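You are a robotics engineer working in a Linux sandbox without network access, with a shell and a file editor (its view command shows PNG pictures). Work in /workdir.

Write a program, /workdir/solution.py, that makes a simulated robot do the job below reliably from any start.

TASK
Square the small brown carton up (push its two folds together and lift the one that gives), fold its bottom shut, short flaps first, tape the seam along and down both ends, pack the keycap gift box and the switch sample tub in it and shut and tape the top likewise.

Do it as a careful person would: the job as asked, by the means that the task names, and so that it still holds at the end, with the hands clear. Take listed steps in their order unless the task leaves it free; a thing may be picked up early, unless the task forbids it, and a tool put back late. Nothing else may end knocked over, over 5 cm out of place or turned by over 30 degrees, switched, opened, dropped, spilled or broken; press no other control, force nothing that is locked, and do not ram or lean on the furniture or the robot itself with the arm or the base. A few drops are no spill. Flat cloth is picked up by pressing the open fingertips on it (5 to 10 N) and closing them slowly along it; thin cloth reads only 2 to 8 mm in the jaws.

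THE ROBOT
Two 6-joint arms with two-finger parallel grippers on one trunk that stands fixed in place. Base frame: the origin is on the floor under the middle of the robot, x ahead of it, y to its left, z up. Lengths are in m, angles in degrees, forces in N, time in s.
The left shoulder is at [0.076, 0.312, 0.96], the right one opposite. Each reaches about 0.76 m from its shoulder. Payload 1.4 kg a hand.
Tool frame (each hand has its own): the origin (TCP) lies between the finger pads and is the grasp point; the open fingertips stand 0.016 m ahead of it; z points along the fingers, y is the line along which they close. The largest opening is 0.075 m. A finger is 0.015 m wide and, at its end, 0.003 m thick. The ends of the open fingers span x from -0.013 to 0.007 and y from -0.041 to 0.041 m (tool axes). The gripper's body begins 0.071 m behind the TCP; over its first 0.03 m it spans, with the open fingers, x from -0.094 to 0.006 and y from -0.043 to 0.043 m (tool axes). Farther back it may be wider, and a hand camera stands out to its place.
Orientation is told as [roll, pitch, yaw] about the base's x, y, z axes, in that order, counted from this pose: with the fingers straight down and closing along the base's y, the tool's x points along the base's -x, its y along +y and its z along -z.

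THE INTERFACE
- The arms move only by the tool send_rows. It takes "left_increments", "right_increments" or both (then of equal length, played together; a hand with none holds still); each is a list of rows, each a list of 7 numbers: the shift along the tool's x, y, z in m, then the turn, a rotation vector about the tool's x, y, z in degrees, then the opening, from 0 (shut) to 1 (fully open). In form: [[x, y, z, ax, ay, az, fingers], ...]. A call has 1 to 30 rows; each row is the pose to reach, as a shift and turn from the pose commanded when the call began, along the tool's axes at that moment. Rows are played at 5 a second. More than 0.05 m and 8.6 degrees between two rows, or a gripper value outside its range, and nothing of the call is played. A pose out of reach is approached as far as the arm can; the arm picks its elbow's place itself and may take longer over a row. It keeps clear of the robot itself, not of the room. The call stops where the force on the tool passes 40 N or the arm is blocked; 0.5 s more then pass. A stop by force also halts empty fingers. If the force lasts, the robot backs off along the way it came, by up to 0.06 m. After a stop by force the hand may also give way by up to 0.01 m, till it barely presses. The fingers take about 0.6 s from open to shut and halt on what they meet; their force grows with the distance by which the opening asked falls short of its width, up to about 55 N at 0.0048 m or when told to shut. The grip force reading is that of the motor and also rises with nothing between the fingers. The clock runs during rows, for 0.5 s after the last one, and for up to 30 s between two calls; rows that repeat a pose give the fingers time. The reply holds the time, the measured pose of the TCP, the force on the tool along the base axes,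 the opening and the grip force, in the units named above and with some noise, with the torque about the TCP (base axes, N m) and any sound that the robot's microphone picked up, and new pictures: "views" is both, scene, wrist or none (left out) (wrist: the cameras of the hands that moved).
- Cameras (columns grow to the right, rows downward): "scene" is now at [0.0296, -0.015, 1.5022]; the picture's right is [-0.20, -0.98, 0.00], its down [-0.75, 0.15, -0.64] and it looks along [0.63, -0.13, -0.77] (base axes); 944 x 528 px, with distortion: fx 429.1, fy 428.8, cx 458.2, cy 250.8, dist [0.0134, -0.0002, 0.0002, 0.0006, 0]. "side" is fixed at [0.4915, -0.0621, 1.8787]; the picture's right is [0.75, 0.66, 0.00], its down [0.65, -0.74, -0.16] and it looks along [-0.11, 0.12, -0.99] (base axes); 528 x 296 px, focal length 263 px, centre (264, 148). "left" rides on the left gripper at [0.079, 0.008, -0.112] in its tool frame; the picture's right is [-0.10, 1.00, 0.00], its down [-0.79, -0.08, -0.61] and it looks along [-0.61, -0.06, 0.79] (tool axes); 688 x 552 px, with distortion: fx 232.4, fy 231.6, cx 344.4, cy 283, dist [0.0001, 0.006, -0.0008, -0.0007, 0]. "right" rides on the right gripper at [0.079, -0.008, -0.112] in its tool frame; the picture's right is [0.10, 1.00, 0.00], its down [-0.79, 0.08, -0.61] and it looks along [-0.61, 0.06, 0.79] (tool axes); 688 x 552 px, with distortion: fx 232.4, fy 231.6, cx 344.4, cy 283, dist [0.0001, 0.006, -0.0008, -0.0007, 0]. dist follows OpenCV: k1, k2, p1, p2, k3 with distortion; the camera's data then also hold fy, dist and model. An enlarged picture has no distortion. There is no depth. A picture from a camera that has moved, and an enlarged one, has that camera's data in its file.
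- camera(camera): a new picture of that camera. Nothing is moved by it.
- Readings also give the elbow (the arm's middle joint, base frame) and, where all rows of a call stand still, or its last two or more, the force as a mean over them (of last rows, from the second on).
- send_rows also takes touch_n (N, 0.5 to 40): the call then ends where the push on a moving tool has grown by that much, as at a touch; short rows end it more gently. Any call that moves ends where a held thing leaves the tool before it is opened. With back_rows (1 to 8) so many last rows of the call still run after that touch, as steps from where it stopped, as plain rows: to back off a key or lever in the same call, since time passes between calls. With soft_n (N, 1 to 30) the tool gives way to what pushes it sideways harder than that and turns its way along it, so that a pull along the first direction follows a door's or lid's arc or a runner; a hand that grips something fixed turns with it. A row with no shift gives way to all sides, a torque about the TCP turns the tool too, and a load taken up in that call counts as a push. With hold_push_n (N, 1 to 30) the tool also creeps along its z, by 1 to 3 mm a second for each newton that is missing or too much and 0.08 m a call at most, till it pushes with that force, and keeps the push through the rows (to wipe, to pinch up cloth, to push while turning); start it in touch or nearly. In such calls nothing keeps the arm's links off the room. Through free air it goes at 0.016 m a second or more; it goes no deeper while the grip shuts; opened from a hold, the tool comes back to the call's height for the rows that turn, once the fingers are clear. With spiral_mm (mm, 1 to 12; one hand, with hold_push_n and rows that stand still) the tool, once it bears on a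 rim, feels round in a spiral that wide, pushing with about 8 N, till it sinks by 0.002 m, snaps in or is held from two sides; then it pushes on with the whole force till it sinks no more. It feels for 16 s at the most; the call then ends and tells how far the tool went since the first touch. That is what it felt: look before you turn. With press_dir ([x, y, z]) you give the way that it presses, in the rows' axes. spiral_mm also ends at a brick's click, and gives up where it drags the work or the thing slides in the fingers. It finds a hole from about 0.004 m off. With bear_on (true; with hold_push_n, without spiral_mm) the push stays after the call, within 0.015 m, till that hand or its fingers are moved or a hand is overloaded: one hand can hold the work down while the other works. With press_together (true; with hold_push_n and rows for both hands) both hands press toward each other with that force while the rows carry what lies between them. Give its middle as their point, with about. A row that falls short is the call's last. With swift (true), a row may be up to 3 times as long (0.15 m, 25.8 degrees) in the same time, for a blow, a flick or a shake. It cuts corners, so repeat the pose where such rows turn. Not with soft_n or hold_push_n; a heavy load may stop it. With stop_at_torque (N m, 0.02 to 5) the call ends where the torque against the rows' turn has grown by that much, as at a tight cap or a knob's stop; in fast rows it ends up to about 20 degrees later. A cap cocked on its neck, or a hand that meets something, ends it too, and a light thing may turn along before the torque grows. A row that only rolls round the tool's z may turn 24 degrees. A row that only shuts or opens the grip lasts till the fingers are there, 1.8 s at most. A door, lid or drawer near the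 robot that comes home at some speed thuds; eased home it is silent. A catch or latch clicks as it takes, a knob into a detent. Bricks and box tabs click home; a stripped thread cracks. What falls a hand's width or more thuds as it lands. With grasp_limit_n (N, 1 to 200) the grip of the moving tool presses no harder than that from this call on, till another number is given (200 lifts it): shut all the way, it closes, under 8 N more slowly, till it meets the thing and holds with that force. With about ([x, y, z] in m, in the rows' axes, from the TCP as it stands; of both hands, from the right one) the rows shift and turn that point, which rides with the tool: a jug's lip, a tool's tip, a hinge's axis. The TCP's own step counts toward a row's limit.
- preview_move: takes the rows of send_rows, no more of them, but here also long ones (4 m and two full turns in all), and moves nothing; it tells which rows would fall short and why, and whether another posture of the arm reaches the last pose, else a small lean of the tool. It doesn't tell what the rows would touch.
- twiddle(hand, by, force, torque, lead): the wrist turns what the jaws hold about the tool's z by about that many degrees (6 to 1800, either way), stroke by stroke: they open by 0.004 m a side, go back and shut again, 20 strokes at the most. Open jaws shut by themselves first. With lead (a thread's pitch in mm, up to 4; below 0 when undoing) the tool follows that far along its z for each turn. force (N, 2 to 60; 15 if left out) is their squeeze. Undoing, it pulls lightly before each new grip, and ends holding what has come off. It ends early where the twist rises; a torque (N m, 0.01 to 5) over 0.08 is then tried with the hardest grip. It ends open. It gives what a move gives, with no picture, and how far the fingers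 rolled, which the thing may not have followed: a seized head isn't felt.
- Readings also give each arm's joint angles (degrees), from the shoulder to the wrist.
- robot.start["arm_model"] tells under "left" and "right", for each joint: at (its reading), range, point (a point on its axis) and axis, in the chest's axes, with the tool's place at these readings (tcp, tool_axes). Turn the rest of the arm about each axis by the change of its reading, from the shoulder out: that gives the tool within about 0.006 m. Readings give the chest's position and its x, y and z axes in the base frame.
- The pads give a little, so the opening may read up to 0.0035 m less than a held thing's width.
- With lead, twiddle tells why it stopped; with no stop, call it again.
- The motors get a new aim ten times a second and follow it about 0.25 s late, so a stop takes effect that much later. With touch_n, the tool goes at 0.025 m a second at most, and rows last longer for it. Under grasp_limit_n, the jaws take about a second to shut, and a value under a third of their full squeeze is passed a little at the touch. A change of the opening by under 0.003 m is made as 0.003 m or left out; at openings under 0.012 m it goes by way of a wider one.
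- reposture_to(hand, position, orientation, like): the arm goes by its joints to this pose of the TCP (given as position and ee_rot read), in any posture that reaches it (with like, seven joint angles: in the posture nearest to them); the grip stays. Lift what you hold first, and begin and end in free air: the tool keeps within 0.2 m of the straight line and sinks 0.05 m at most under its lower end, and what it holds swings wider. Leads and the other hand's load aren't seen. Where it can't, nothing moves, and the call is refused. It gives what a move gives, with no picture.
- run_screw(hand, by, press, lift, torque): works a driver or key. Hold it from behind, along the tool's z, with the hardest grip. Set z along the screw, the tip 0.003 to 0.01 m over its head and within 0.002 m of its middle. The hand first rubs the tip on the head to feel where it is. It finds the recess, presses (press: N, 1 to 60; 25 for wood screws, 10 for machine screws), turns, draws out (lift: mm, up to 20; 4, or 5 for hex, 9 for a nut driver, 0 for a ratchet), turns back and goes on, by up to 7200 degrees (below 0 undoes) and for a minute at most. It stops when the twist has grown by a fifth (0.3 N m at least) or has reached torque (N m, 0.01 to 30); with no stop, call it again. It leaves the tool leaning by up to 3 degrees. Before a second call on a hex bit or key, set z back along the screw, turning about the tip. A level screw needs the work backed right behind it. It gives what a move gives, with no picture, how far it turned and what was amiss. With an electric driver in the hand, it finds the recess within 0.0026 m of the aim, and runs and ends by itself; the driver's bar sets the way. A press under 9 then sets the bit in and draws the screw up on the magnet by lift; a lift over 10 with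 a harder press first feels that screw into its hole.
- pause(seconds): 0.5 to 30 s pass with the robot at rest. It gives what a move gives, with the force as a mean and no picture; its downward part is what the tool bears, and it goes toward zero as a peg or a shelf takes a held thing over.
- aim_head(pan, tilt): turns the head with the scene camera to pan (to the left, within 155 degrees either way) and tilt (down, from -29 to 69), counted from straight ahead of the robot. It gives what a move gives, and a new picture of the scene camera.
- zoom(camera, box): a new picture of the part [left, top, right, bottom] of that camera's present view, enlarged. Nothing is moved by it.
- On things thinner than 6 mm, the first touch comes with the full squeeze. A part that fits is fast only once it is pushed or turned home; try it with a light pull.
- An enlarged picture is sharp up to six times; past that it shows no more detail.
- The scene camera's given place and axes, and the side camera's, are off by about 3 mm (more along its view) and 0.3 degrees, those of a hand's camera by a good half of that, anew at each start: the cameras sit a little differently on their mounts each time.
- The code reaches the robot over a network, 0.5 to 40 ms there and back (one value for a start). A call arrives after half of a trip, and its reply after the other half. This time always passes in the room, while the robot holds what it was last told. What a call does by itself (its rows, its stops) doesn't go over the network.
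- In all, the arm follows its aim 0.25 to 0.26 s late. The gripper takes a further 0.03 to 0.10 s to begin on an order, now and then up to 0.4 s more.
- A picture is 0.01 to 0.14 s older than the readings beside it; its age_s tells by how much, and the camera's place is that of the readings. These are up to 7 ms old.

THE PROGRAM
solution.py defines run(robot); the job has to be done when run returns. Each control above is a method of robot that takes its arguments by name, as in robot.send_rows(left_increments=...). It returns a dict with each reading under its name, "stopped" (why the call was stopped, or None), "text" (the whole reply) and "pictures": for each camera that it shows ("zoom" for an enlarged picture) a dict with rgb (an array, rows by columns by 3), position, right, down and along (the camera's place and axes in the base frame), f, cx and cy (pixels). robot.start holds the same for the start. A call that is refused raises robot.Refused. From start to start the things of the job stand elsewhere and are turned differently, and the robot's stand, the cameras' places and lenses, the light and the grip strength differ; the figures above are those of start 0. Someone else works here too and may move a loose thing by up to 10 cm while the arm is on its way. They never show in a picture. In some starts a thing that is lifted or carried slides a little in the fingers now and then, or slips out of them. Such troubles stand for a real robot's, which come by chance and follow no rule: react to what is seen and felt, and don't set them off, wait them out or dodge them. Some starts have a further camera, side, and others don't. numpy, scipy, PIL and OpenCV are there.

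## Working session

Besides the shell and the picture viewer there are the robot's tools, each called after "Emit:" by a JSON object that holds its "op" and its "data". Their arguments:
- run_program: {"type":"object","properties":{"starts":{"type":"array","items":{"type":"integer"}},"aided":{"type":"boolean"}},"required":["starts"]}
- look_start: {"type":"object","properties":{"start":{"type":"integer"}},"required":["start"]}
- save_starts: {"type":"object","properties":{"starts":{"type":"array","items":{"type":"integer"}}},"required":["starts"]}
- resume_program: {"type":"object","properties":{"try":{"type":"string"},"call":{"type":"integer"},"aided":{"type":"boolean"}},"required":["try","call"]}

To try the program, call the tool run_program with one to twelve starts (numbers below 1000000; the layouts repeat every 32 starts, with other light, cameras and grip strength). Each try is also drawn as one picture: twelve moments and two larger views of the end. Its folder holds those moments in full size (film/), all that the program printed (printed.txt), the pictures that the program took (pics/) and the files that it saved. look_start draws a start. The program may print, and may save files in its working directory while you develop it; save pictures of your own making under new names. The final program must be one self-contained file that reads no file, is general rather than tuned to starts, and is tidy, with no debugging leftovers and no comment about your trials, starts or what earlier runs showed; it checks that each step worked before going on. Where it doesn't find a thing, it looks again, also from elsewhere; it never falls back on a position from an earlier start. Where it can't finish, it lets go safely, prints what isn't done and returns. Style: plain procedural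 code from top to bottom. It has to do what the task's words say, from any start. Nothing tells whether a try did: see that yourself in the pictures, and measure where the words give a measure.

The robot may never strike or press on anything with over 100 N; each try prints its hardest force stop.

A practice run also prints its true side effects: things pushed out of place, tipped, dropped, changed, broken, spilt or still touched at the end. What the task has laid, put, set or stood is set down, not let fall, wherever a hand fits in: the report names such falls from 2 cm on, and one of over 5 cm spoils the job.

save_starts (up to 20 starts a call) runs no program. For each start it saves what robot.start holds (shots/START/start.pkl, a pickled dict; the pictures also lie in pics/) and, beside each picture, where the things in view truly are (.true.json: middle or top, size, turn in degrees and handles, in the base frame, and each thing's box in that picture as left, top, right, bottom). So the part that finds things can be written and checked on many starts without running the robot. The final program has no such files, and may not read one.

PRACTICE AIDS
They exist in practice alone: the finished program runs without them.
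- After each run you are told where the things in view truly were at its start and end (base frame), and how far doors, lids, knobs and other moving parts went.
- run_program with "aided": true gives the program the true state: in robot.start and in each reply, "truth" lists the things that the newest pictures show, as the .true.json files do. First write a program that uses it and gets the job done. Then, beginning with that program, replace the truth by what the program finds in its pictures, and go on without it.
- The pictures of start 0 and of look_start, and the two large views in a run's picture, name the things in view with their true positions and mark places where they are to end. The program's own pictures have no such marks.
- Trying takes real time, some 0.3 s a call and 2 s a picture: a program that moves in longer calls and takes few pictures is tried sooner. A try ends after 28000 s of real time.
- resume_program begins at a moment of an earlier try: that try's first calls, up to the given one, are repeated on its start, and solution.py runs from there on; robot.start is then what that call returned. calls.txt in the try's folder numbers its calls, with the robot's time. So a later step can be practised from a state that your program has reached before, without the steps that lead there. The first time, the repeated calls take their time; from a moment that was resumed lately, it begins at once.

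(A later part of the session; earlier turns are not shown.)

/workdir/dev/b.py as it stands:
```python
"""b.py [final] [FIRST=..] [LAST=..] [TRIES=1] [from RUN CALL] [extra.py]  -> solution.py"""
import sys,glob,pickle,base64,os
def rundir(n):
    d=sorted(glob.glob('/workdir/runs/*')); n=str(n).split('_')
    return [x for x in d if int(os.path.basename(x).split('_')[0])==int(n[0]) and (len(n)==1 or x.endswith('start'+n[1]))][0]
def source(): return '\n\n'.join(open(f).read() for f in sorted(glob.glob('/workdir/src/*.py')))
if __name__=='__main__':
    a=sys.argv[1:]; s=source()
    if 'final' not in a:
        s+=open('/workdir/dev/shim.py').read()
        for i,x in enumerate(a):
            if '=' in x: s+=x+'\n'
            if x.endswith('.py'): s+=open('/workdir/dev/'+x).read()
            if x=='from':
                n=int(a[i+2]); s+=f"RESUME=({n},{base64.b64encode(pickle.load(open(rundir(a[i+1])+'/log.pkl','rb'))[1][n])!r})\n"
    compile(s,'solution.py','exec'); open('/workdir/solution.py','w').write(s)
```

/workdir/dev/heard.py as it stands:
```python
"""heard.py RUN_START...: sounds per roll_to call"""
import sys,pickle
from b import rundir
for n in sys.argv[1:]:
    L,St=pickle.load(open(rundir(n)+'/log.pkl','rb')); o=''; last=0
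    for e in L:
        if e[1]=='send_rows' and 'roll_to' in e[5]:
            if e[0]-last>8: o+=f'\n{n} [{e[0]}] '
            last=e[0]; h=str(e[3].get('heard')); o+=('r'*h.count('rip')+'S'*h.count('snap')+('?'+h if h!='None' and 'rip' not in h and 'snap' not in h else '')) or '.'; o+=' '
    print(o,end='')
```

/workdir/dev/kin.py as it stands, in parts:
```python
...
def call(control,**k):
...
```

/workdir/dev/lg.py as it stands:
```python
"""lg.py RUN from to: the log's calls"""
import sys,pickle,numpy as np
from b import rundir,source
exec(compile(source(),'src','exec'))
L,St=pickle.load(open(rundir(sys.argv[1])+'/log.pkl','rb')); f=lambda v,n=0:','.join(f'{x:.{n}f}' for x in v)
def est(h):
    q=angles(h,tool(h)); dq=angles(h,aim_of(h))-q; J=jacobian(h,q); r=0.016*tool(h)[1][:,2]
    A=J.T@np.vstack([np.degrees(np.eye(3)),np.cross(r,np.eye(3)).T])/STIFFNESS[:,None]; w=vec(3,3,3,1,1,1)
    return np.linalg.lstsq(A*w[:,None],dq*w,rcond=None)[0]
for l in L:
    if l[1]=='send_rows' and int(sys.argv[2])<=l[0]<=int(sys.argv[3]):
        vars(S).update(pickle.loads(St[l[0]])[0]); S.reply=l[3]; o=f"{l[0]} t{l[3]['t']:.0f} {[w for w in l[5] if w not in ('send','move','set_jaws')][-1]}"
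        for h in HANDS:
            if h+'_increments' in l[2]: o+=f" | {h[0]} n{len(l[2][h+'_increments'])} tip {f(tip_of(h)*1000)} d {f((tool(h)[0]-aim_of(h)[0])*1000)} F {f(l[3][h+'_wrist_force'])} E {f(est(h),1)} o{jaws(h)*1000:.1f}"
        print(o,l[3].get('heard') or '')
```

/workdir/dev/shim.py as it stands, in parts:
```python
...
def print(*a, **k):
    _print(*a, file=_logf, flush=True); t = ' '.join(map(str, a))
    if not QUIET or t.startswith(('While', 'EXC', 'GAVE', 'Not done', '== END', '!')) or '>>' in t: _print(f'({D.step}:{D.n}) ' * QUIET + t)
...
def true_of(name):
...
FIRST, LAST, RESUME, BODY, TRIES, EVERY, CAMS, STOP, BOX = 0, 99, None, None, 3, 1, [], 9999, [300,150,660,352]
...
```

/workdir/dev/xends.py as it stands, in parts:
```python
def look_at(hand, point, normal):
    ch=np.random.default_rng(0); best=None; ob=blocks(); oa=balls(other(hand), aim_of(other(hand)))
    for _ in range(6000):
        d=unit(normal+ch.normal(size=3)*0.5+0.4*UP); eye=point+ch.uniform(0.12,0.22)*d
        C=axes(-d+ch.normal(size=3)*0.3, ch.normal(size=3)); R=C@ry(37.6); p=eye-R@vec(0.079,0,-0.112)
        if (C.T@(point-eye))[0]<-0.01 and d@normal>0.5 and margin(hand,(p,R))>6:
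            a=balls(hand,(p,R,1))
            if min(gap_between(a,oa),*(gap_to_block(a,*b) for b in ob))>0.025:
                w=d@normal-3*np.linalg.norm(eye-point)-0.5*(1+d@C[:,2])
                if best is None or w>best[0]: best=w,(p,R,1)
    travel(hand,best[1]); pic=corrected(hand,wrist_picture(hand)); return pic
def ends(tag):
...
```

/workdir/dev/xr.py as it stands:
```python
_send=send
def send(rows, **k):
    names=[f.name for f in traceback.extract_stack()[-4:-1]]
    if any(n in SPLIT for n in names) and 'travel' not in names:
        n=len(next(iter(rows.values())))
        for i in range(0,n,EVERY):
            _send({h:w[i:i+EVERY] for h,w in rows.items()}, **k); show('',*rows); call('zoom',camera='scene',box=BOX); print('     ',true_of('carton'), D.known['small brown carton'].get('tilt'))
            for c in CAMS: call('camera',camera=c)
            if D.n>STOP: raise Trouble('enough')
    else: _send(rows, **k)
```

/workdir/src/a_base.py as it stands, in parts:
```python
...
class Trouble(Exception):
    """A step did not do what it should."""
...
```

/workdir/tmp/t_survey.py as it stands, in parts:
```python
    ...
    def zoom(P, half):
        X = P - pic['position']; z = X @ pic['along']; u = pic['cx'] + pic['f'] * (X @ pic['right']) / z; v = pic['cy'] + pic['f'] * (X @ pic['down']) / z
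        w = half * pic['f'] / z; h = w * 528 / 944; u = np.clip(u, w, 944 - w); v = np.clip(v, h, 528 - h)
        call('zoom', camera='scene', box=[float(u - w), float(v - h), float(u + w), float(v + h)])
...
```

Emit:
{"op": "run_program", "data": {"starts": [22,6,3,5], "aided": true}}

```text
start 22: the program ran to its end; ended at 355 s after 177 calls; force stops 1, the hardest at 46 N; side effects: none; picture: runs/082_start22/film.png
truly, at the start (base frame, m): small brown carton middle [0.497, -0.07, 0.742], turned -72.0 degrees; keycap gift box middle [0.467, 0.147, 0.758], turned 178.0 degrees; small brown carton inside top [0.455, -0.084, 0.818], turned -72.0 degrees; switch sample tub middle [0.68, 0.023, 0.761], turned 140.0 degrees; folded green t-shirt middle [0.486, 0.464, 0.77], turned -89.0 degrees; folded green t-shirt middle [0.483, 0.455, 0.75], turned -91.0 degrees; small brown carton front bottom flap middle [0.413, -0.098, 0.742], turned to 0.0 degrees (shut 90.0, open 0.0); small brown carton left bottom flap middle [0.406, -0.063, 0.748], turned to 0.0 degrees (shut 90.0, open 0.0); small brown carton back bottom flap middle [0.46, -0.24, 0.751], turned to 0.0 degrees (shut 90.0, open 0.0); small brown carton left wall middle [0.486, -0.036, 0.748], turned to 2.0 degrees (shut 90.0, open 0.0); small brown carton back wall middle [0.545, -0.212, 0.751], turned to 178.0 degrees (shut 90.0, open 0.0); green t-shirt middle [0.554, 0.8, 0.742], its own corners (two of the hem, then the upper outer ends) [[0.372, 0.665, 0.742], [0.372, 0.934, 0.745], [0.642, 1.009, 0.743], [0.642, 0.591, 0.743]], the middle of its top edge [0.715, 0.8, 0.742], 100% lying open; small brown carton left top flap middle [0.567, -0.01, 0.748], turned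 to 0.0 degrees (shut 90.0, open 0.0); small brown carton front top flap middle [0.582, -0.042, 0.742], turned to 0.0 degrees (shut 90.0, open 0.0); small brown carton back top flap middle [0.629, -0.184, 0.751], turned to 0.0 degrees (shut 90.0, open 0.0)
truly, at the end (base frame, m): small brown carton middle [0.334, 0.017, 0.866], turned -34.0 degrees; keycap gift box middle [0.408, 0.264, 0.758], turned -180.0 degrees; small brown carton inside top [0.376, 0.081, 0.911], turned -34.0 degrees; switch sample tub middle [0.537, 0.264, 0.761], turned -144.0 degrees; teal tape gun middle [0.564, -0.548, 0.769], turned 2.0 degrees; folded green t-shirt middle [0.486, 0.464, 0.77], turned -89.0 degrees; folded green t-shirt middle [0.483, 0.455, 0.75], turned -91.0 degrees; small brown carton front bottom flap middle [0.333, 0.016, 0.955], turned to -1.1 degrees (shut 90.0, open 0.0)
truly, parts that move: small brown carton front bottom flap turns from 90 (shut) to 0 (open) degrees: 0 at the start, -13 to 0.1 on the way, -1.1 at the end; small brown carton left bottom flap turns from 90 (shut) to 0 (open) degrees: 0 at the start, 0 to 12.9 on the way, 1.4 at the end; small brown carton back bottom flap turns from 90 (shut) to 0 (open) degrees: 0 at the start, -12 to 1.4 on the way, -1.4 at the end; small brown carton left wall turns from 90 (shut) to 0 (open) degrees: 2 at the start, 2 to 135 on the way, 53.9 at the end; small brown carton back wall turns from 90 (shut) to 0 (open) degrees: 178 at the start, 45 to 178 on the way, 126.1 at the end; small brown carton left top flap turns from 90 (shut) to 0 (open) degrees: 0 at the start, 0 to 0 on the way, 0 at the end; small brown carton front top flap turns from 90 (shut) to 0 (open) degrees: 0 at the start, -17 to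 3.3 on the way, -7.7 at the end; small brown carton back top flap turns from 90 (shut) to 0 (open) degrees: 0 at the start, -1.4 to 1.9 on the way, 1.4 at the end
(4:145) While folding the bottom's short flaps: a move fell short (stopped in row 14 (left hand): the force on the tool passed its limit at 46 N (the readings are from after the stop); the commanded pose is now the measured one).
(4:164) While folding the bottom's short flaps: the carton is not to be seen.
(4:173) While folding the bottom's short flaps: the carton is not to be seen.
(4:177) GAVE UP

start 6: the program ran to its end; ended at 988 s after 464 calls; force stops 0; side effects: none; picture: runs/082_start6/film.png
truly, at the start (base frame, m): small brown carton middle [0.492, -0.089, 0.742], turned -73.0 degrees; keycap gift box middle [0.525, 0.163, 0.758], turned -159.0 degrees; small brown carton inside top [0.45, -0.102, 0.818], turned -73.0 degrees; switch sample tub middle [0.67, 0.019, 0.761], turned 27.0 degrees; small brown carton front bottom flap middle [0.407, -0.115, 0.742], turned to 0.0 degrees (shut 90.0, open 0.0); small brown carton left bottom flap middle [0.401, -0.08, 0.748], turned to 0.0 degrees (shut 90.0, open 0.0); small brown carton back bottom flap middle [0.451, -0.259, 0.751], turned to 0.0 degrees (shut 90.0, open 0.0); small brown carton left wall middle [0.482, -0.056, 0.748], turned to 2.0 degrees (shut 90.0, open 0.0); small brown carton back wall middle [0.536, -0.233, 0.751], turned to 178.0 degrees (shut 90.0, open 0.0); small brown carton left top flap middle [0.564, -0.031, 0.748], turned to 0.0 degrees (shut 90.0, open 0.0); small brown carton front top flap middle [0.578, -0.064, 0.742], turned to 0.0 degrees (shut 90.0, open 0.0); small brown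 carton back top flap middle [0.621, -0.207, 0.751], turned to 0.0 degrees (shut 90.0, open 0.0); folded green t-shirt middle [0.536, 0.414, 0.77], turned -89.0 degrees; folded green t-shirt middle [0.533, 0.405, 0.75], turned -91.0 degrees
truly, at the end (base frame, m): small brown carton middle [0.532, -0.045, 0.792], turned -38.0 degrees; keycap gift box middle [0.514, -0.071, 0.765], turned 145.0 degrees; small brown carton inside top [0.485, -0.105, 0.748], turned -38.0 degrees; switch sample tub middle [0.474, -0.128, 0.765], turned 153.0 degrees
truly, parts that move: small brown carton front bottom flap turns from 90 (shut) to 0 (open) degrees: 0 at the start, -4.5 to 90.4 on the way, 90 at the end; small brown carton left bottom flap turns from 90 (shut) to 0 (open) degrees: 0 at the start, 0 to 150.8 on the way, 89.7 at the end; small brown carton back bottom flap turns from 90 (shut) to 0 (open) degrees: 0 at the start, -11.2 to 90.4 on the way, 90 at the end; small brown carton left wall turns from 90 (shut) to 0 (open) degrees: 2 at the start, 2 to 135 on the way, 87.5 at the end; small brown carton back wall turns from 90 (shut) to 0 (open) degrees: 178 at the start, 45 to 178 on the way, 92.5 at the end; small brown carton left top flap turns from 90 (shut) to 0 (open) degrees: 0 at the start, 0 to 151.2 on the way, 91.3 at the end; small brown carton front top flap turns from 90 (shut) to 0 (open) degrees: 0 at the start, -7.6 to 90.4 on the way, 90.3 at the end; small brown carton back top flap turns from 90 (shut) to 0 (open) degrees: 0 at the start, -4.6 to 90.4 on the way, 90.3 at the end
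(12:351) ! in carton gift box [ 46.  -2. -27.] y3 n351 tub [-24.  -5. -27.] y11 n351 Kbf=90 fbf=90 lbf=90 rbf=90 ltf=92 rtf=92 Kw=93 lw=87 rw=87
(16:464) == END [464] t988

start 3: the program ran to its end; ended at 929 s after 424 calls; force stops 0; side effects: none; picture: runs/082_start3/film.png
truly, at the start (base frame, m): small brown carton middle [0.407, -0.033, 0.742], turned -95.0 degrees; keycap gift box middle [0.382, 0.204, 0.758], turned -169.0 degrees; small brown carton inside top [0.363, -0.029, 0.818], turned -95.0 degrees; switch sample tub middle [0.513, 0.301, 0.761], turned 41.0 degrees; folded green t-shirt middle [0.386, 0.564, 0.77], turned -89.0 degrees; folded green t-shirt middle [0.383, 0.555, 0.75], turned -91.0 degrees; teal tape gun middle [0.473, -0.458, 0.769], turned -2.0 degrees; small brown carton right bottom flap middle [0.306, -0.21, 0.744], turned to -0.0 degrees (shut 90.0, open 0.0); small brown carton right wall middle [0.391, -0.218, 0.744], turned to 2.0 degrees (shut 90.0, open 0.0); small brown carton back bottom flap middle [0.306, -0.175, 0.751], turned to 0.0 degrees (shut 90.0, open 0.0); small brown carton back wall middle [0.394, -0.183, 0.751], turned to 178.0 degrees (shut 90.0, open 0.0); small brown carton back top flap middle [0.483, -0.19, 0.751], turned to 0.0 degrees (shut 90.0, open 0.0)
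truly, at the end (base frame, m): small brown carton middle [0.474, -0.113, 0.792], turned -53.0 degrees; keycap gift box middle [0.45, -0.136, 0.765], turned 129.0 degrees; small brown carton inside top [0.413, -0.159, 0.748], turned -53.0 degrees; switch sample tub middle [0.396, -0.179, 0.765], turned -83.0 degrees; teal tape gun middle [0.407, -0.456, 0.769], turned 28.0 degrees; folded green t-shirt middle [0.386, 0.564, 0.77], turned -89.0 degrees; small brown carton back top flap middle [0.386, -0.188, 0.843], turned to 90.3 degrees (shut 90.0, open 0.0); folded green t-shirt middle [0.383, 0.555, 0.75], turned -91.0 degrees; small brown carton right top flap middle [0.459, -0.221, 0.839], turned to 90.5 degrees (shut 90.0, open 0.0); small brown carton back wall middle [0.356, -0.211, 0.792], turned to 92.5 degrees (shut 90.0, open 0.0); small brown carton right wall middle [0.483, -0.251, 0.792], turned to 87.5 degrees (shut 90.0, open 0.0); small brown carton front top flap middle [0.444, -0.136, 0.843], turned to 90.4 degrees (shut 90.0, open 0.0); small brown carton back bottom flap middle [0.386, -0.188, 0.742], turned to 90.0 degrees (shut 90.0, open 0.0); small brown carton left top flap middle [0.371, -0.102, 0.838], turned to 92.0 degrees (shut 90.0, open 0.0); small brown carton left wall middle [0.347, -0.073, 0.792], turned to 87.5 degrees (shut 90.0, open 0.0); small brown carton front bottom flap middle [0.444, -0.136, 0.742], turned to 90.0 degrees (shut 90.0, open 0.0)
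truly, parts that move: small brown carton right bottom flap turns from 90 (shut) to 0 (open) degrees: -0 at the start, -0 to 149.1 on the way, 89.8 at the end; small brown carton right wall turns from 90 (shut) to 0 (open) degrees: 2 at the start, 2 to 91.2 on the way, 87.5 at the end; small brown carton back bottom flap turns from 90 (shut) to 0 (open) degrees: 0 at the start, -18.9 to 90.3 on the way, 90 at the end; small brown carton back wall turns from 90 (shut) to 0 (open) degrees: 178 at the start, 45 to 178 on the way, 92.5 at the end; small brown carton back top flap turns from 90 (shut) to 0 (open) degrees: 0 at the start, -4.5 to 90.3 on the way, 90.3 at the end; small brown carton left wall turns from 90 (shut) to 0 (open) degrees: 2 at the start, 2 to 135 on the way, 87.5 at the end; small brown carton left bottom flap turns from 90 (shut) to 0 (open) degrees: 0 at the start, 0 to 152.5 on the way, 89.7 at the end; small brown carton front bottom flap turns from 90 (shut) to 0 (open) degrees: 0 at the start, -2.5 to 90.4 on the way, 90 at the end
(12:330) ! in carton gift box [ 44.  -4. -27.] y2 n330 tub [-25.  -4. -27.] y-31 n330 Kbf=90 fbf=90 lbf=90 rbf=90 ltf=92 rtf=90 Kw=92 lw=88 rw=88
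(14:424) EXC TypeError("'NoneType' object is not subscriptable") ['attempt:1621', '<lambda>:1736', 'ends:1730', 'look_at:1726']

start 5: the program ran to its end; ended at 968 s after 454 calls; force stops 0; side effects: none; picture: runs/082_start5/film.png
truly, at the start (base frame, m): small brown carton middle [0.459, -0.102, 0.742], turned -75.0 degrees; keycap gift box middle [0.511, 0.098, 0.758], turned -6.0 degrees; small brown carton inside top [0.416, -0.114, 0.818], turned -75.0 degrees; switch sample tub middle [0.359, 0.152, 0.761], turned 39.0 degrees; small brown carton back bottom flap middle [0.411, -0.27, 0.751], turned to 0.0 degrees (shut 90.0, open 0.0); small brown carton front bottom flap middle [0.373, -0.125, 0.742], turned to 0.0 degrees (shut 90.0, open 0.0); small brown carton left bottom flap middle [0.368, -0.09, 0.748], turned to 0.0 degrees (shut 90.0, open 0.0); small brown carton back wall middle [0.497, -0.247, 0.751], turned to 178.0 degrees (shut 90.0, open 0.0); small brown carton left wall middle [0.45, -0.068, 0.748], turned to 2.0 degrees (shut 90.0, open 0.0); small brown carton back top flap middle [0.583, -0.224, 0.751], turned to 0.0 degrees (shut 90.0, open 0.0); small brown carton front top flap middle [0.545, -0.079, 0.742], turned to 0.0 degrees (shut 90.0, open 0.0); small brown carton left top flap middle [0.532, -0.046, 0.748], turned to 0.0 degrees (shut 90.0, open 0.0); folded green t-shirt middle [0.486, 0.464, 0.77], turned -89.0 degrees; folded green t-shirt middle [0.483, 0.455, 0.75], turned -91.0 degrees
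truly, at the end (base frame, m): small brown carton middle [0.496, -0.053, 0.792], turned -38.0 degrees; keycap gift box middle [0.474, -0.078, 0.765], turned -36.0 degrees; small brown carton inside top [0.448, -0.113, 0.748], turned -38.0 degrees; switch sample tub middle [0.434, -0.134, 0.765], turned 2.0 degrees; folded green t-shirt middle [0.486, 0.464, 0.77], turned -89.0 degrees; folded green t-shirt middle [0.483, 0.455, 0.75], turned -91.0 degrees; small brown carton back wall middle [0.406, -0.177, 0.792], turned to 92.6 degrees (shut 90.0, open 0.0); small brown carton back top flap middle [0.429, -0.147, 0.843], turned to 90.3 degrees (shut 90.0, open 0.0); small brown carton right top flap middle [0.508, -0.162, 0.838], turned to 91.2 degrees (shut 90.0, open 0.0); teal tape gun middle [0.563, -0.555, 0.769], turned 0.0 degrees; small brown carton right wall middle [0.539, -0.184, 0.792], turned to 87.4 degrees (shut 90.0, open 0.0); small brown carton left top flap middle [0.394, -0.068, 0.837], turned to 93.0 degrees (shut 90.0, open 0.0); small brown carton back bottom flap middle [0.429, -0.147, 0.742], turned to 90.0 degrees (shut 90.0, open 0.0); small brown carton front top flap middle [0.472, -0.083, 0.843], turned to 90.4 degrees (shut 90.0, open 0.0)
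truly, parts that move: small brown carton back bottom flap turns from 90 (shut) to 0 (open) degrees: 0 at the start, -12.4 to 90.3 on the way, 90 at the end; small brown carton front bottom flap turns from 90 (shut) to 0 (open) degrees: 0 at the start, -3.9 to 90.4 on the way, 90 at the end; small brown carton left bottom flap turns from 90 (shut) to 0 (open) degrees: 0 at the start, 0 to 155.7 on the way, 89.7 at the end; small brown carton back wall turns from 90 (shut) to 0 (open) degrees: 178 at the start, 45 to 178 on the way, 92.6 at the end; small brown carton left wall turns from 90 (shut) to 0 (open) degrees: 2 at the start, 2 to 135 on the way, 87.4 at the end; small brown carton back top flap turns from 90 (shut) to 0 (open) degrees: 0 at the start, -4.5 to 90.4 on the way, 90.3 at the end; small brown carton front top flap turns from 90 (shut) to 0 (open) degrees: 0 at the start, -8.3 to 90.4 on the way, 90.4 at the end; small brown carton left top flap turns from 90 (shut) to 0 (open) degrees: 0 at the start, 0 to 154 on the way, 93 at the end
(12:346) ! in carton gift box [ 44.   1. -27.] y2 n346 tub [-25.  -2. -27.] y40 n346 Kbf=90 fbf=90 lbf=90 rbf=90 ltf=93 rtf=91 Kw=93 lw=87 rw=87
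(16:454) == END [454] t968
```

```bash
cd /workdir; python3 - <<'E'
import glob,cv2,numpy as np
fs=sorted(glob.glob('/workdir/runs/082_*/ends_*.jpg')); print(fs)
cv2.imwrite('/workdir/tmp/m.jpg',cv2.resize(np.vstack([cv2.imread(f) for f in fs]),None,fx=0.8,fy=0.8))
E
cd dev; python3 heard.py 82_6 82_3 82_5; echo; python3 lg.py 82_22 128 150 | cut -c1-175; sed -n '/== 3 /,$p' ../runs/082_start22/log.txt | grep '^\[' | cut -c1-130 | head -20
```

```text
['/workdir/runs/082_start3/ends_7.jpg', '/workdir/runs/082_start5/ends_14.jpg', '/workdir/runs/082_start5/ends_7.jpg', '/workdir/runs/082_start6/ends_14.jpg', '/workdir/runs/082_start6/ends_7.jpg']

82_6 [210] . . . r . . . r r r rr r r r . . . r r r . S . 
82_6 [405] . . r rS . . . r rr r rrr r r r . . . . r r . . S . 
82_3 [191] . . . r . . . r rr r rrr r r r . . . . r r r S . 
82_3 [383] . . rrS rS r . . r r r rr rr r r . . . . r r r rSS . 
82_5 [206] . . r r r . . r r r rrr r r r . . . r r r . S . 
82_5 [399] . . r r . . . r r r rrr r r r . . . . r r r rSS . 
128 t267 drag_to | l n7 tip 342,-14,942 d -1,1,1 F -1,-0,1 E 0.1,-0.1,-0.8 o2.8 
129 t269 release | l n1 tip 342,-14,942 d -0,0,1 F -1,-0,2 E 0.2,-0.1,-0.9 o60.0 
130 t270 drag_to | l n4 tip 333,23,1022 d 1,1,-1 F -1,0,-2 E -0.3,0.4,1.3 o60.0 
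131 t274 travel | l n15 tip 304,421,1004 d 1,1,-0 F 1,1,-0 E -0.2,0.0,0.4 o60.0 
134 t282 travel | l n13 tip 377,152,1013 d -1,1,1 F -4,-0,-2 E 0.2,-0.8,-1.7 o0.8 
135 t286 travel | r n17 tip 454,-153,1013 d -1,1,0 F -6,-0,-2 E -0.1,0.0,-0.2 o0.0 
137 t288 fold_pair | l n4 tip 381,127,968 d -0,-0,1 F 1,0,1 E 0.1,-0.1,-0.9 o0.8 | r n4 tip 450,-130,966 d -1,0,-1 F 6,-0,1 E -0.0,-0.3,0.7 o0.0 
138 t289 push_through | l n2 tip 384,105,969 d -3,3,-1 F -2,2,-0 E 0.7,-1.2,-1.2 o0.8 | r n2 tip 448,-108,968 d 2,-4,-0 F -5,-4,-2 E -0.2,1.4,-1.0 o0.0 
139 t290 push_through | l n2 tip 388,96,967 d -3,8,-2 F 1,1,2 E 0.4,-2.8,-1.6 o0.8 | r n2 tip 445,-97,966 d 1,-7,-1 F -4,-3,-1 E -0.3,2.2,-0.8 o0.0 
140 t291 push_through | l n2 tip 390,84,963 d -1,4,-1 F -1,1,2 E 0.4,-1.4,-1.3 o0.8 | r n2 tip 443,-86,961 d 0,-3,-1 F 6,-0,2 E -0.2,0.8,0.2 o0.0 
141 t292 push_through | l n2 tip 390,78,957 d -2,3,1 F -3,2,1 E 0.7,-1.8,-2.8 o0.8 | r n2 tip 444,-81,957 d 3,-2,2 F 4,-2,3 E -0.4,1.4,-2.1 o0.0 
142 t293 push_through | l n2 tip 390,72,948 d -2,3,2 F -0,2,3 E 0.8,-1.8,-3.4 o0.8 | r n2 tip 445,-74,948 d 5,-2,3 F 1,-2,4 E -0.7,1.6,-3.0 o0.0 
143 t294 push_through | l n2 tip 389,67,938 d -2,3,2 F -5,3,1 E 0.8,-1.7,-3.3 o0.4 | r n2 tip 443,-69,939 d 4,-2,3 F -0,-4,5 E -0.7,1.6,-3.1 o0.0 
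144 t295 push_through | l n2 tip 387,63,932 d -4,2,3 F -1,3,6 E 1.4,-1.9,-4.9 o0.4 | r n2 tip 446,-66,932 d 8,-1,4 F -0,-4,2 E -1.0,1.5,-3.6 o0.0 
145 t298 push_through | l n14 tip 386,62,909 d 0,0,0 F -4,3,15 E 0.0,0.0,0.0 o0.0 | r n14 tip 457,-62,909 d 0,0,0 F 0,-3,13 E 0.0,0.0,0.0 o0.0 
147 t302 back_away | l n3 tip 384,77,932 d -1,3,-10 F -0,-1,-1 E -1.2,0.9,10.4 o0.8 
148 t303 back_away | l n3 tip 383,88,965 d -0,2,-9 F -2,0,-2 E -1.3,0.8,10.3 o0.8 
149 t304 back_away | l n3 tip 382,100,998 d -0,2,-9 F 3,-2,1 E -1.3,0.4,9.5 o0.8 
150 t305 back_away | l n3 tip 380,111,1032 d -0,1,-7 F -4,1,-4 E -1.0,0.1,8.2 o0.8 
[103] carton 436,-75 y-1 f-1 v1.00 e.58 c.87 T 436,-74,742 y0 Kw=89 lw=91 rw=91
[105] carton 436,-75 y-1 v.82 e.57 c.88 T 436,-74,742 y0 Kw=89 lw=91 rw=91
[123] carton 387,17 y17 f1 n0 v1.00 e.55 c.81 T 389,9,866 y16 t90 Kw=94 lw=86 rw=86
[125] carton 387,17 y17 v.61 e.52 c.72 T 389,9,866 y16 t90 Kw=94 lw=86 rw=86
[132] carton 414,6 y15 f0 n0 v1.00 e.57 c.81 T 417,-1,866 y15 t90 Kw=94 lw=86 rw=86
[133] carton 416,-1 y16 l2 r1 s84 v.99 e.65 c.80 T 417,-1,866 y15 t90 Kw=94 lw=86 rw=86
[136] carton 417,-2 y17 v.99 e.60 c.79 T 417,-1,866 y15 t90 Kw=94 lw=86 rw=86
[158] carton 418,83 y34 f12 n1 v1.00 e.23 c.76 T 406,43,866 y56 t90 ftf=-8 Kw=126 lw=54 rw=54
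[162] carton 426,49 y40 f18 n1 v.98 e.24 c.79 T 406,43,866 y56 t90 ftf=-8 Kw=126 lw=54 rw=54
[164] w carton 377,69 y56 f33 n-18 v.09 e.94 c.69 T 406,43,866 y56 t90 ftf=-8 Kw=126 lw=54 rw=54
[169] carton 425,82 y25 f-21 n0 v.98 e.22 c.72 T 406,43,866 y56 t90 ftf=-8 Kw=126 lw=54 rw=54
[171] carton 418,20 y57 f0 n22 v.97 e.31 c.82 T 406,43,866 y56 t90 ftf=-8 Kw=126 lw=54 rw=54
[173] w carton 377,69 y56 f33 n-19 v.09 e.93 c.70 T 406,43,866 y56 t90 ftf=-8 Kw=126 lw=54 rw=54
```

View /workdir/tmp/m.jpg

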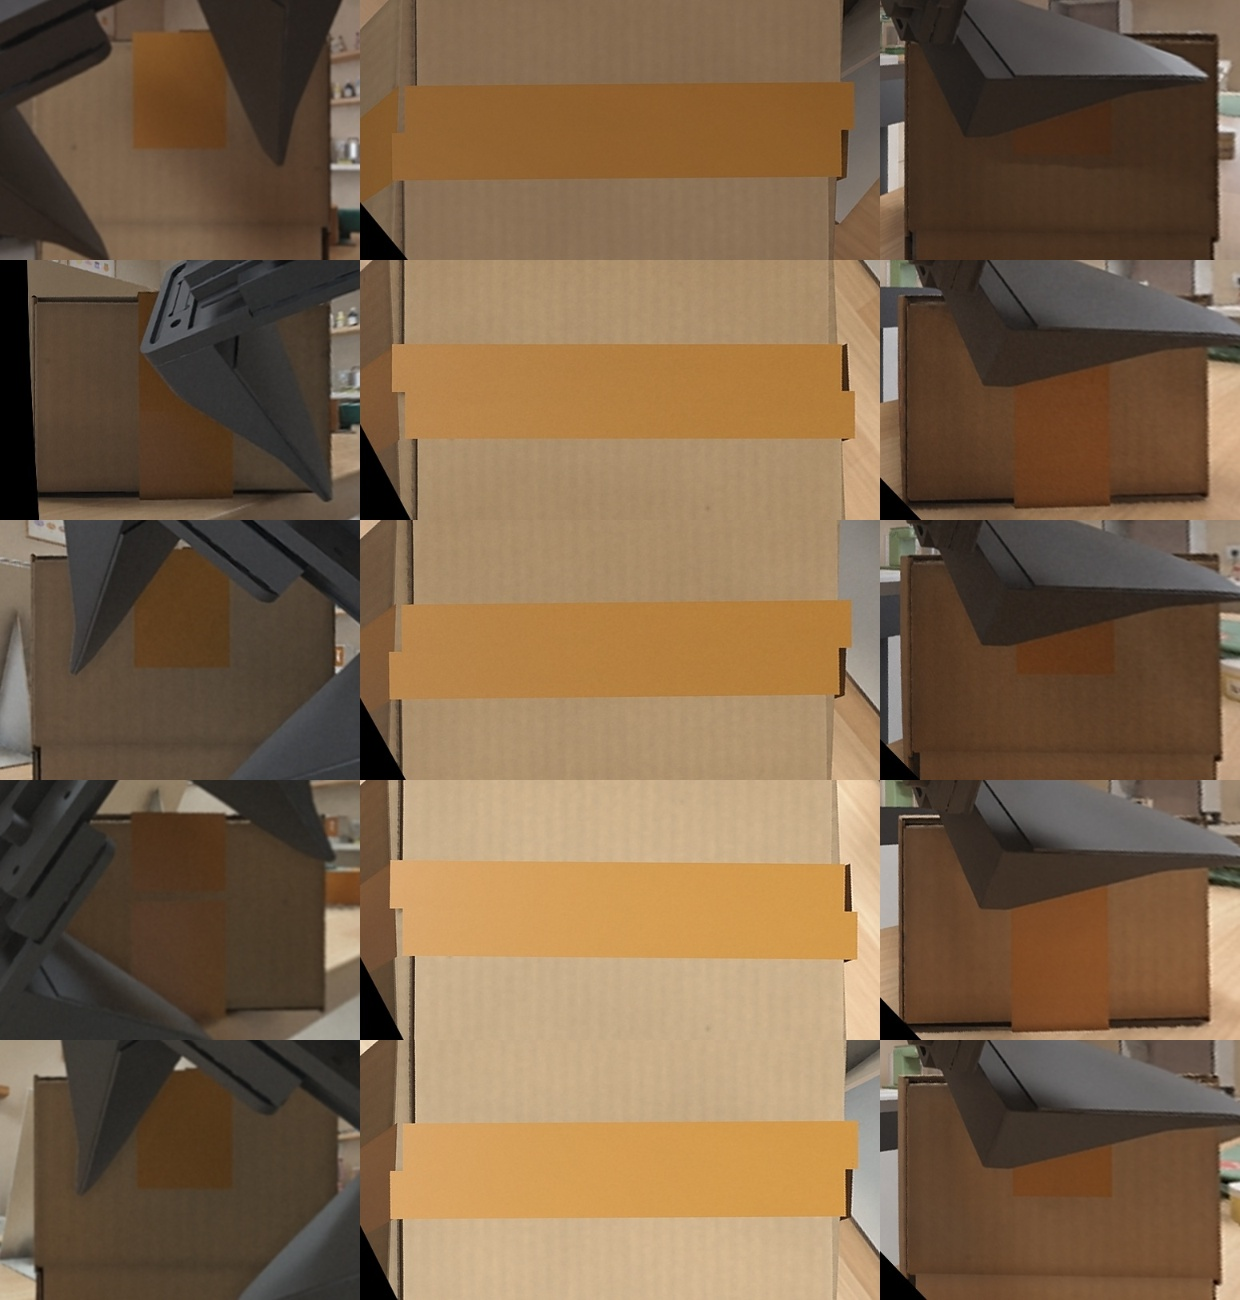

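```bash
cd /workdir/dev
sed -i 's/(C.T@(point-eye))\[0\]<-0.01/(C.T@unit(point-eye))[0]>0.3/; s/d@normal>0.5/d@normal>0.4/; s/>0.025:/>0.02:/; s/-0.5\*(1+d@C\[:,2\])//; s/    travel(hand,best\[1\]); pic/    if best: travel(hand,best[1])\n    pic/; s/ch.normal(size=3)\*0.3, ch/ch.normal(size=3)*0.45, ch/' xends.py
python3 lg.py 82_6 423 432 | cut -c1-120; python3 lg.py 82_5 416 423 | cut -c1-120; python3 b.py from 82_22 132 FIRST=4 LAST=4 TRIES=1 xr.py "SPLIT=['push_through']" EVERY=2 STOP=152 "BOX=[330,130,640,304]"
```

```text
423 t908 roll_to | r n3 tip 303,59,994 d -1,-5,-6 F -2,-0,0 E 6.4,3.8,-0.3 o21.9 
424 t909 roll_to | r n2 tip 302,62,988 d -5,4,-5 F -2,1,-1 E 6.3,1.1,0.2 o21.9 
425 t910 roll_to | r n2 tip 299,57,977 d -6,3,-10 F -1,-2,-2 E 6.6,1.1,1.2 o21.9 
426 t912 roll_to | r n3 tip 301,53,976 d -11,14,-11 F -4,-0,-4 E 8.3,-1.9,1.7 o21.9 rip
427 t913 roll_to | r n4 tip 303,56,956 d -12,14,-11 F -3,3,-1 E 9.1,-1.6,1.5 o21.9 rip
428 t914 roll_to | r n3 tip 310,53,946 d -12,15,-10 F -4,4,-4 E 9.5,-1.5,0.9 o21.9 
429 t915 roll_to | r n3 tip 322,43,946 d -14,15,-12 F -4,4,-7 E 10.9,-0.5,0.0 o21.9 
430 t916 roll_to | r n4 tip 335,34,959 d -16,17,-11 F -4,3,-4 E 10.3,-0.9,-0.4 o21.9 snap
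431 t918 roll_to | r n7 tip 319,41,952 d -6,-4,-15 F -0,-1,-4 E 6.9,3.8,0.0 o21.9 
432 t921 tape_seam | r n9 tip 317,42,1063 d -6,-3,-15 F 0,0,-7 E 4.9,2.4,1.0 o21.9 
416 t893 roll_to | r n3 tip 277,51,995 d -2,-2,-10 F 0,2,-2 E -2.1,-1.2,3.2 o21.9 
417 t894 roll_to | r n3 tip 265,57,986 d -3,-0,-11 F 0,-1,-3 E -1.3,-1.8,3.5 o21.9 
418 t895 roll_to | r n2 tip 265,54,982 d -4,3,-9 F 1,0,-3 E 2.1,-0.4,2.4 o21.9 
419 t895 roll_to | r n1 tip 266,55,979 d -4,3,-8 F -1,1,-3 E 0.8,-1.1,2.6 o21.9 
420 t896 roll_to | r n3 tip 266,53,974 d -10,15,-9 F -3,1,-2 E 2.5,-4.6,3.0 o21.9 rip
421 t898 roll_to | r n4 tip 267,54,954 d -10,15,-8 F -4,2,-0 E 3.2,-4.2,2.4 o21.9 rip
422 t899 roll_to | r n3 tip 274,50,942 d -10,15,-9 F -4,3,-3 E 3.2,-4.2,3.0 o21.9 rip
423 t900 roll_to | r n3 tip 286,41,944 d -12,15,-9 F -3,4,-5 E 5.4,-3.3,1.9 o21.9 snap, rip, snap
```

Emit:
{"op": "resume_program", "data": {"try": "082_start22", "call": 132, "aided": true}}

```text
start 22: the program ran to its end; ended at 295 s after 22 calls; force stops 0; side effects: parcel carton left bottom is still touched; parcel carton right bottom is still touched; picture: runs/083_start22/film.png
truly, at the start (base frame, m): small brown carton middle [0.497, -0.07, 0.742], turned -72.0 degrees; keycap gift box middle [0.467, 0.147, 0.758], turned 178.0 degrees; small brown carton inside top [0.455, -0.084, 0.818], turned -72.0 degrees; switch sample tub middle [0.68, 0.023, 0.761], turned 140.0 degrees; folded green t-shirt middle [0.486, 0.464, 0.77], turned -89.0 degrees; folded green t-shirt middle [0.483, 0.455, 0.75], turned -91.0 degrees; small brown carton front bottom flap middle [0.413, -0.098, 0.742], turned to 0.0 degrees (shut 90.0, open 0.0); small brown carton left bottom flap middle [0.406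, -0.063, 0.748], turned to 0.0 degrees (shut 90.0, open 0.0); small brown carton back bottom flap middle [0.46, -0.24, 0.751], turned to 0.0 degrees (shut 90.0, open 0.0); small brown carton left wall middle [0.486, -0.036, 0.748], turned to 2.0 degrees (shut 90.0, open 0.0); small brown carton back wall middle [0.545, -0.212, 0.751], turned to 178.0 degrees (shut 90.0, open 0.0); green t-shirt middle [0.554, 0.8, 0.742], its own corners (two of the hem, then the upper outer ends) [[0.372, 0.665, 0.742], [0.372, 0.934, 0.745], [0.642, 1.009, 0.743], [0.642, 0.591, 0.743]], the middle of its top edge [0.715, 0.8, 0.742], 100% lying open; small brown carton left top flap middle [0.567, -0.01, 0.748], turned to 0.0 degrees (shut 90.0, open 0.0); small brown carton front top flap middle [0.582, -0.042, 0.742], turned to 0.0 degrees (shut 90.0, open 0.0); small brown carton back top flap middle [0.629, -0.184, 0.751], turned to 0.0 degrees (shut 90.0, open 0.0)
truly, at the end (base frame, m): small brown carton middle [0.344, -0.02, 0.866], turned -74.0 degrees; keycap gift box middle [0.408, 0.264, 0.758], turned -180.0 degrees; small brown carton inside top [0.418, 0.002, 0.911], turned -74.0 degrees; switch sample tub middle [0.537, 0.264, 0.761], turned -144.0 degrees; small brown carton left bottom flap middle [0.396, 0.069, 0.923], turned to 75.1 degrees (shut 90.0, open 0.0); small brown carton right bottom flap middle [0.441, -0.073, 0.921], turned to 77.7 degrees (shut 90.0, open 0.0); small brown carton right wall middle [0.45, -0.11, 0.866], turned to 86.9 degrees (shut 90.0, open 0.0); small brown carton left wall middle [0.388, 0.105, 0.866], turned to 86.9 degrees (shut 90.0, open 0.0); small brown carton front bottom flap middle [0.343, -0.02, 0.955], turned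 to -2.1 degrees (shut 90.0, open 0.0); small brown carton back bottom flap middle [0.495, 0.016, 0.955], turned to -2.9 degrees (shut 90.0, open 0.0); small brown carton back wall middle [0.494, 0.015, 0.866], turned to 93.1 degrees (shut 90.0, open 0.0); small brown carton right top flap middle [0.45, -0.109, 0.782], turned to 0.8 degrees (shut 90.0, open 0.0); small brown carton left top flap middle [0.388, 0.105, 0.782], turned to 0.0 degrees (shut 90.0, open 0.0); small brown carton front top flap middle [0.344, -0.02, 0.778], turned to 0.3 degrees (shut 90.0, open 0.0); small brown carton back top flap middle [0.493, 0.015, 0.778], turned to 0.9 degrees (shut 90.0, open 0.0); macro pad leaflet middle [0.771, -0.25, 0.873], turned 90.0 degrees
truly, parts that move: small brown carton front bottom flap turns from 90 (shut) to 0 (open) degrees: 0 at the start, -4.5 to 0.1 on the way, -2.1 at the end; small brown carton left bottom flap turns from 90 (shut) to 0 (open) degrees: 0 at the start, 0 to 75.1 on the way, 75.1 at the end; small brown carton back bottom flap turns from 90 (shut) to 0 (open) degrees: 0 at the start, -11.7 to 1.4 on the way, -2.9 at the end; small brown carton left wall turns from 90 (shut) to 0 (open) degrees: 2 at the start, 2 to 135 on the way, 86.9 at the end; small brown carton back wall turns from 90 (shut) to 0 (open) degrees: 178 at the start, 45 to 178 on the way, 93.1 at the end; small brown carton left top flap turns from 90 (shut) to 0 (open) degrees: 0 at the start, 0 to 0 on the way, 0 at the end; small brown carton front top flap turns from 90 (shut) to 0 (open) degrees: 0 at the start, 0 to 3.3 on the way, 0.3 at the end; small brown carton back top flap turns from 90 (shut) to 0 (open) degrees: 0 at the start, -0.8 to 0.9 on the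 way, 0.9 at the end
== 4 [132] t274 folding the bottom's short flaps
[133] carton 414,7 y16 f0 n-0 v1.00 e.54 c.76 T 417,-1,866 y15 t90 Kw=94 lw=86 rw=86
[134] carton 417,-1 y16 l1 r1 s84 v.99 e.63 c.76 T 417,-1,866 y15 t90 Kw=94 lw=86 rw=86
[137] carton 416,-1 y15 v1.00 e.61 c.73 T 417,-1,866 y15 t90 Kw=94 lw=86 rw=86
[139]  l tip=387,106,968 d=-2,4,-1 F=-3,3,-1 o=0.8
[139]  r tip=447,-109,968 d=1,-4,-1 F=6,-1,1 o=0.0
       T 417,-3,866 y16 t90 lbf=5 rbf=6 Kw=94 lw=86 rw=86 90
[141]  l tip=387,98,966 d=-4,9,-2 F=-4,5,-1 o=0.8
[141]  r tip=446,-100,965 d=2,-9,-2 F=2,-5,2 o=0.0
       T 418,-2,866 y17 t90 lbf=13 rbf=14 Kw=95 lw=85 rw=85 90
[143]  l tip=387,92,960 d=-6,12,-4 F=-3,5,1 o=0.8
[143]  r tip=444,-92,961 d=2,-10,-2 F=-0,-6,2 o=0.0
       T 418,-2,866 y17 t90 lbf=20 rbf=24 Kw=95 lw=85 rw=85 90
[145]  l tip=390,78,954 d=-4,11,-2 F=-5,6,1 o=0.8
[145]  r tip=442,-81,954 d=2,-9,-1 F=2,-4,4 o=0.0
       T 418,-2,866 y17 t90 lbf=36 rbf=38 Kw=95 lw=85 rw=85 90
[147]  l tip=391,70,947 d=-3,9,0 F=-1,5,4 o=0.8
[147]  r tip=441,-74,948 d=2,-8,2 F=0,-5,4 o=0.0
       T 418,-2,866 y17 t90 Kbf=-2 fbf=-2 lbf=47 rbf=48 Kw=95 lw=85 rw=85 90
[149]  l tip=393,65,939 d=-1,7,2 F=-0,4,6 o=0.8
[149]  r tip=439,-67,939 d=1,-6,3 F=4,-4,8 o=0.0
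       T 418,-2,866 y17 t90 Kbf=-4 fbf=-4 lbf=57 rbf=59 Kw=95 lw=85 rw=85 90
[151]  l tip=394,62,934 d=0,4,5 F=-0,4,9 o=0.8
[151]  r tip=438,-66,935 d=1,-4,6 F=0,-5,9 o=0.0
       T 418,-3,866 y17 t90 Kbf=-4 fbf=-4 lbf=65 rbf=65 Kw=95 lw=85 rw=85 90
[153]  l tip=396,60,927 d=4,1,5 F=1,2,8 o=0.8
[153]  r tip=437,-63,926 d=-0,-1,5 F=0,-2,9 o=0.0
       T 419,-3,866 y16 t90 Kbf=-3 fbf=-2 lbf=75 rbf=78 Kw=93 lw=87 rw=87 90
EXC Trouble('enough') ['fold_short_flaps:1229', 'fold_pair:1218', 'push_through:1203', 'move:276', 'send:1727']
```

```bash
cd /workdir/dev && cat > xlook.py <<'E'
def BODY():
    call('zoom',camera='scene',box=BOX); print(true_of('carton'))
    for c in CAMS: call('camera',camera=c)
    raise Trouble('enough')
E
python3 b.py from 82_22 140 xlook.py "CAMS=['left','right']" "BOX=[330,130,640,304]"
```

```text
(no output)
```

Emit:
{"op": "resume_program", "data": {"try": "082_start22", "call": 140, "aided": true}}

```text
start 22: the program ran to its end; ended at 291 s after 3 calls; force stops 0; side effects: parcel carton left bottom is still touched; parcel carton right bottom is still touched; picture: runs/084_start22/film.png
truly, at the start (base frame, m): small brown carton middle [0.497, -0.07, 0.742], turned -72.0 degrees; keycap gift box middle [0.467, 0.147, 0.758], turned 178.0 degrees; small brown carton inside top [0.455, -0.084, 0.818], turned -72.0 degrees; switch sample tub middle [0.68, 0.023, 0.761], turned 140.0 degrees; folded green t-shirt middle [0.486, 0.464, 0.77], turned -89.0 degrees; folded green t-shirt middle [0.483, 0.455, 0.75], turned -91.0 degrees; small brown carton front bottom flap middle [0.413, -0.098, 0.742], turned to 0.0 degrees (shut 90.0, open 0.0); small brown carton left bottom flap middle [0.406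, -0.063, 0.748], turned to 0.0 degrees (shut 90.0, open 0.0); small brown carton back bottom flap middle [0.46, -0.24, 0.751], turned to 0.0 degrees (shut 90.0, open 0.0); small brown carton left wall middle [0.486, -0.036, 0.748], turned to 2.0 degrees (shut 90.0, open 0.0); small brown carton back wall middle [0.545, -0.212, 0.751], turned to 178.0 degrees (shut 90.0, open 0.0); green t-shirt middle [0.554, 0.8, 0.742], its own corners (two of the hem, then the upper outer ends) [[0.372, 0.665, 0.742], [0.372, 0.934, 0.745], [0.642, 1.009, 0.743], [0.642, 0.591, 0.743]], the middle of its top edge [0.715, 0.8, 0.742], 100% lying open; small brown carton left top flap middle [0.567, -0.01, 0.748], turned to 0.0 degrees (shut 90.0, open 0.0); small brown carton front top flap middle [0.582, -0.042, 0.742], turned to 0.0 degrees (shut 90.0, open 0.0); small brown carton back top flap middle [0.629, -0.184, 0.751], turned to 0.0 degrees (shut 90.0, open 0.0)
truly, at the end (base frame, m): small brown carton middle [0.351, -0.014, 0.866], turned -42.0 degrees; keycap gift box middle [0.408, 0.264, 0.758], turned -180.0 degrees; small brown carton inside top [0.401, 0.044, 0.911], turned -42.0 degrees; switch sample tub middle [0.537, 0.264, 0.761], turned -144.0 degrees; small brown carton left bottom flap middle [0.344, 0.071, 0.951], turned to 4.8 degrees (shut 90.0, open 0.0); small brown carton right bottom flap middle [0.508, -0.072, 0.951], turned to 4.8 degrees (shut 90.0, open 0.0); small brown carton front bottom flap middle [0.35, -0.014, 0.955], turned to -1.2 degrees (shut 90.0, open 0.0); small brown carton left wall middle [0.343, 0.074, 0.866], turned to 50.6 degrees (shut 90.0, open 0.0); small brown carton right wall middle [0.509, -0.075, 0.866], turned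 to 50.6 degrees (shut 90.0, open 0.0); small brown carton back bottom flap middle [0.502, 0.014, 0.955], turned to -1.4 degrees (shut 90.0, open 0.0); small brown carton back wall middle [0.501, 0.013, 0.866], turned to 129.4 degrees (shut 90.0, open 0.0); small brown carton left top flap middle [0.343, 0.074, 0.782], turned to 0.0 degrees (shut 90.0, open 0.0); small brown carton right top flap middle [0.508, -0.075, 0.782], turned to 0.8 degrees (shut 90.0, open 0.0); small brown carton front top flap middle [0.351, -0.013, 0.778], turned to 0.5 degrees (shut 90.0, open 0.0); small brown carton back top flap middle [0.501, 0.013, 0.778], turned to 0.4 degrees (shut 90.0, open 0.0); macro pad leaflet middle [0.771, -0.25, 0.873], turned 90.0 degrees
truly, parts that move: small brown carton front bottom flap turns from 90 (shut) to 0 (open) degrees: 0 at the start, -1.2 to 0 on the way, -1.2 at the end; small brown carton left bottom flap turns from 90 (shut) to 0 (open) degrees: 0 at the start, 0 to 6.7 on the way, 4.8 at the end; small brown carton back bottom flap turns from 90 (shut) to 0 (open) degrees: 0 at the start, -1.4 to 0 on the way, -1.4 at the end; small brown carton left wall turns from 90 (shut) to 0 (open) degrees: 2 at the start, 2 to 85.5 on the way, 50.6 at the end; small brown carton back wall turns from 90 (shut) to 0 (open) degrees: 178 at the start, 94.5 to 178 on the way, 129.4 at the end; small brown carton left top flap turns from 90 (shut) to 0 (open) degrees: 0 at the start, 0 to 0 on the way, 0 at the end; small brown carton front top flap turns from 90 (shut) to 0 (open) degrees: 0 at the start, 0 to 1 on the way, 0.5 at the end; small brown carton back top flap turns from 90 (shut) to 0 (open) degrees: 0 at the start, 0 to 0.5 on the way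, 0.4 at the end
 T 427,-3,866 y48 t90 lbf=5 rbf=5 Kw=129 lw=51 rw=51
EXC Trouble('enough') ['BODY:1719']
```

```bash
cd /workdir && python3 - <<'E'
import glob,cv2,numpy as np
z=sorted(glob.glob('/workdir/runs/084_start22/pics/*.png'))[-3:]; y=sorted(glob.glob('/workdir/runs/083_start22/pics/*zoom.png'))[-7:-4]; print(z,y)
cv2.imwrite('/workdir/tmp/m.jpg',np.vstack([np.hstack([cv2.resize(cv2.imread(f),(500,300)) for f in r]) for r in (z,y)]))
E
```

```text
['/workdir/runs/084_start22/pics/176_zoom.png', '/workdir/runs/084_start22/pics/177_left.png', '/workdir/runs/084_start22/pics/178_right.png'] ['/workdir/runs/083_start22/pics/175_zoom.png', '/workdir/runs/083_start22/pics/177_zoom.png', '/workdir/runs/083_start22/pics/179_zoom.png']
```

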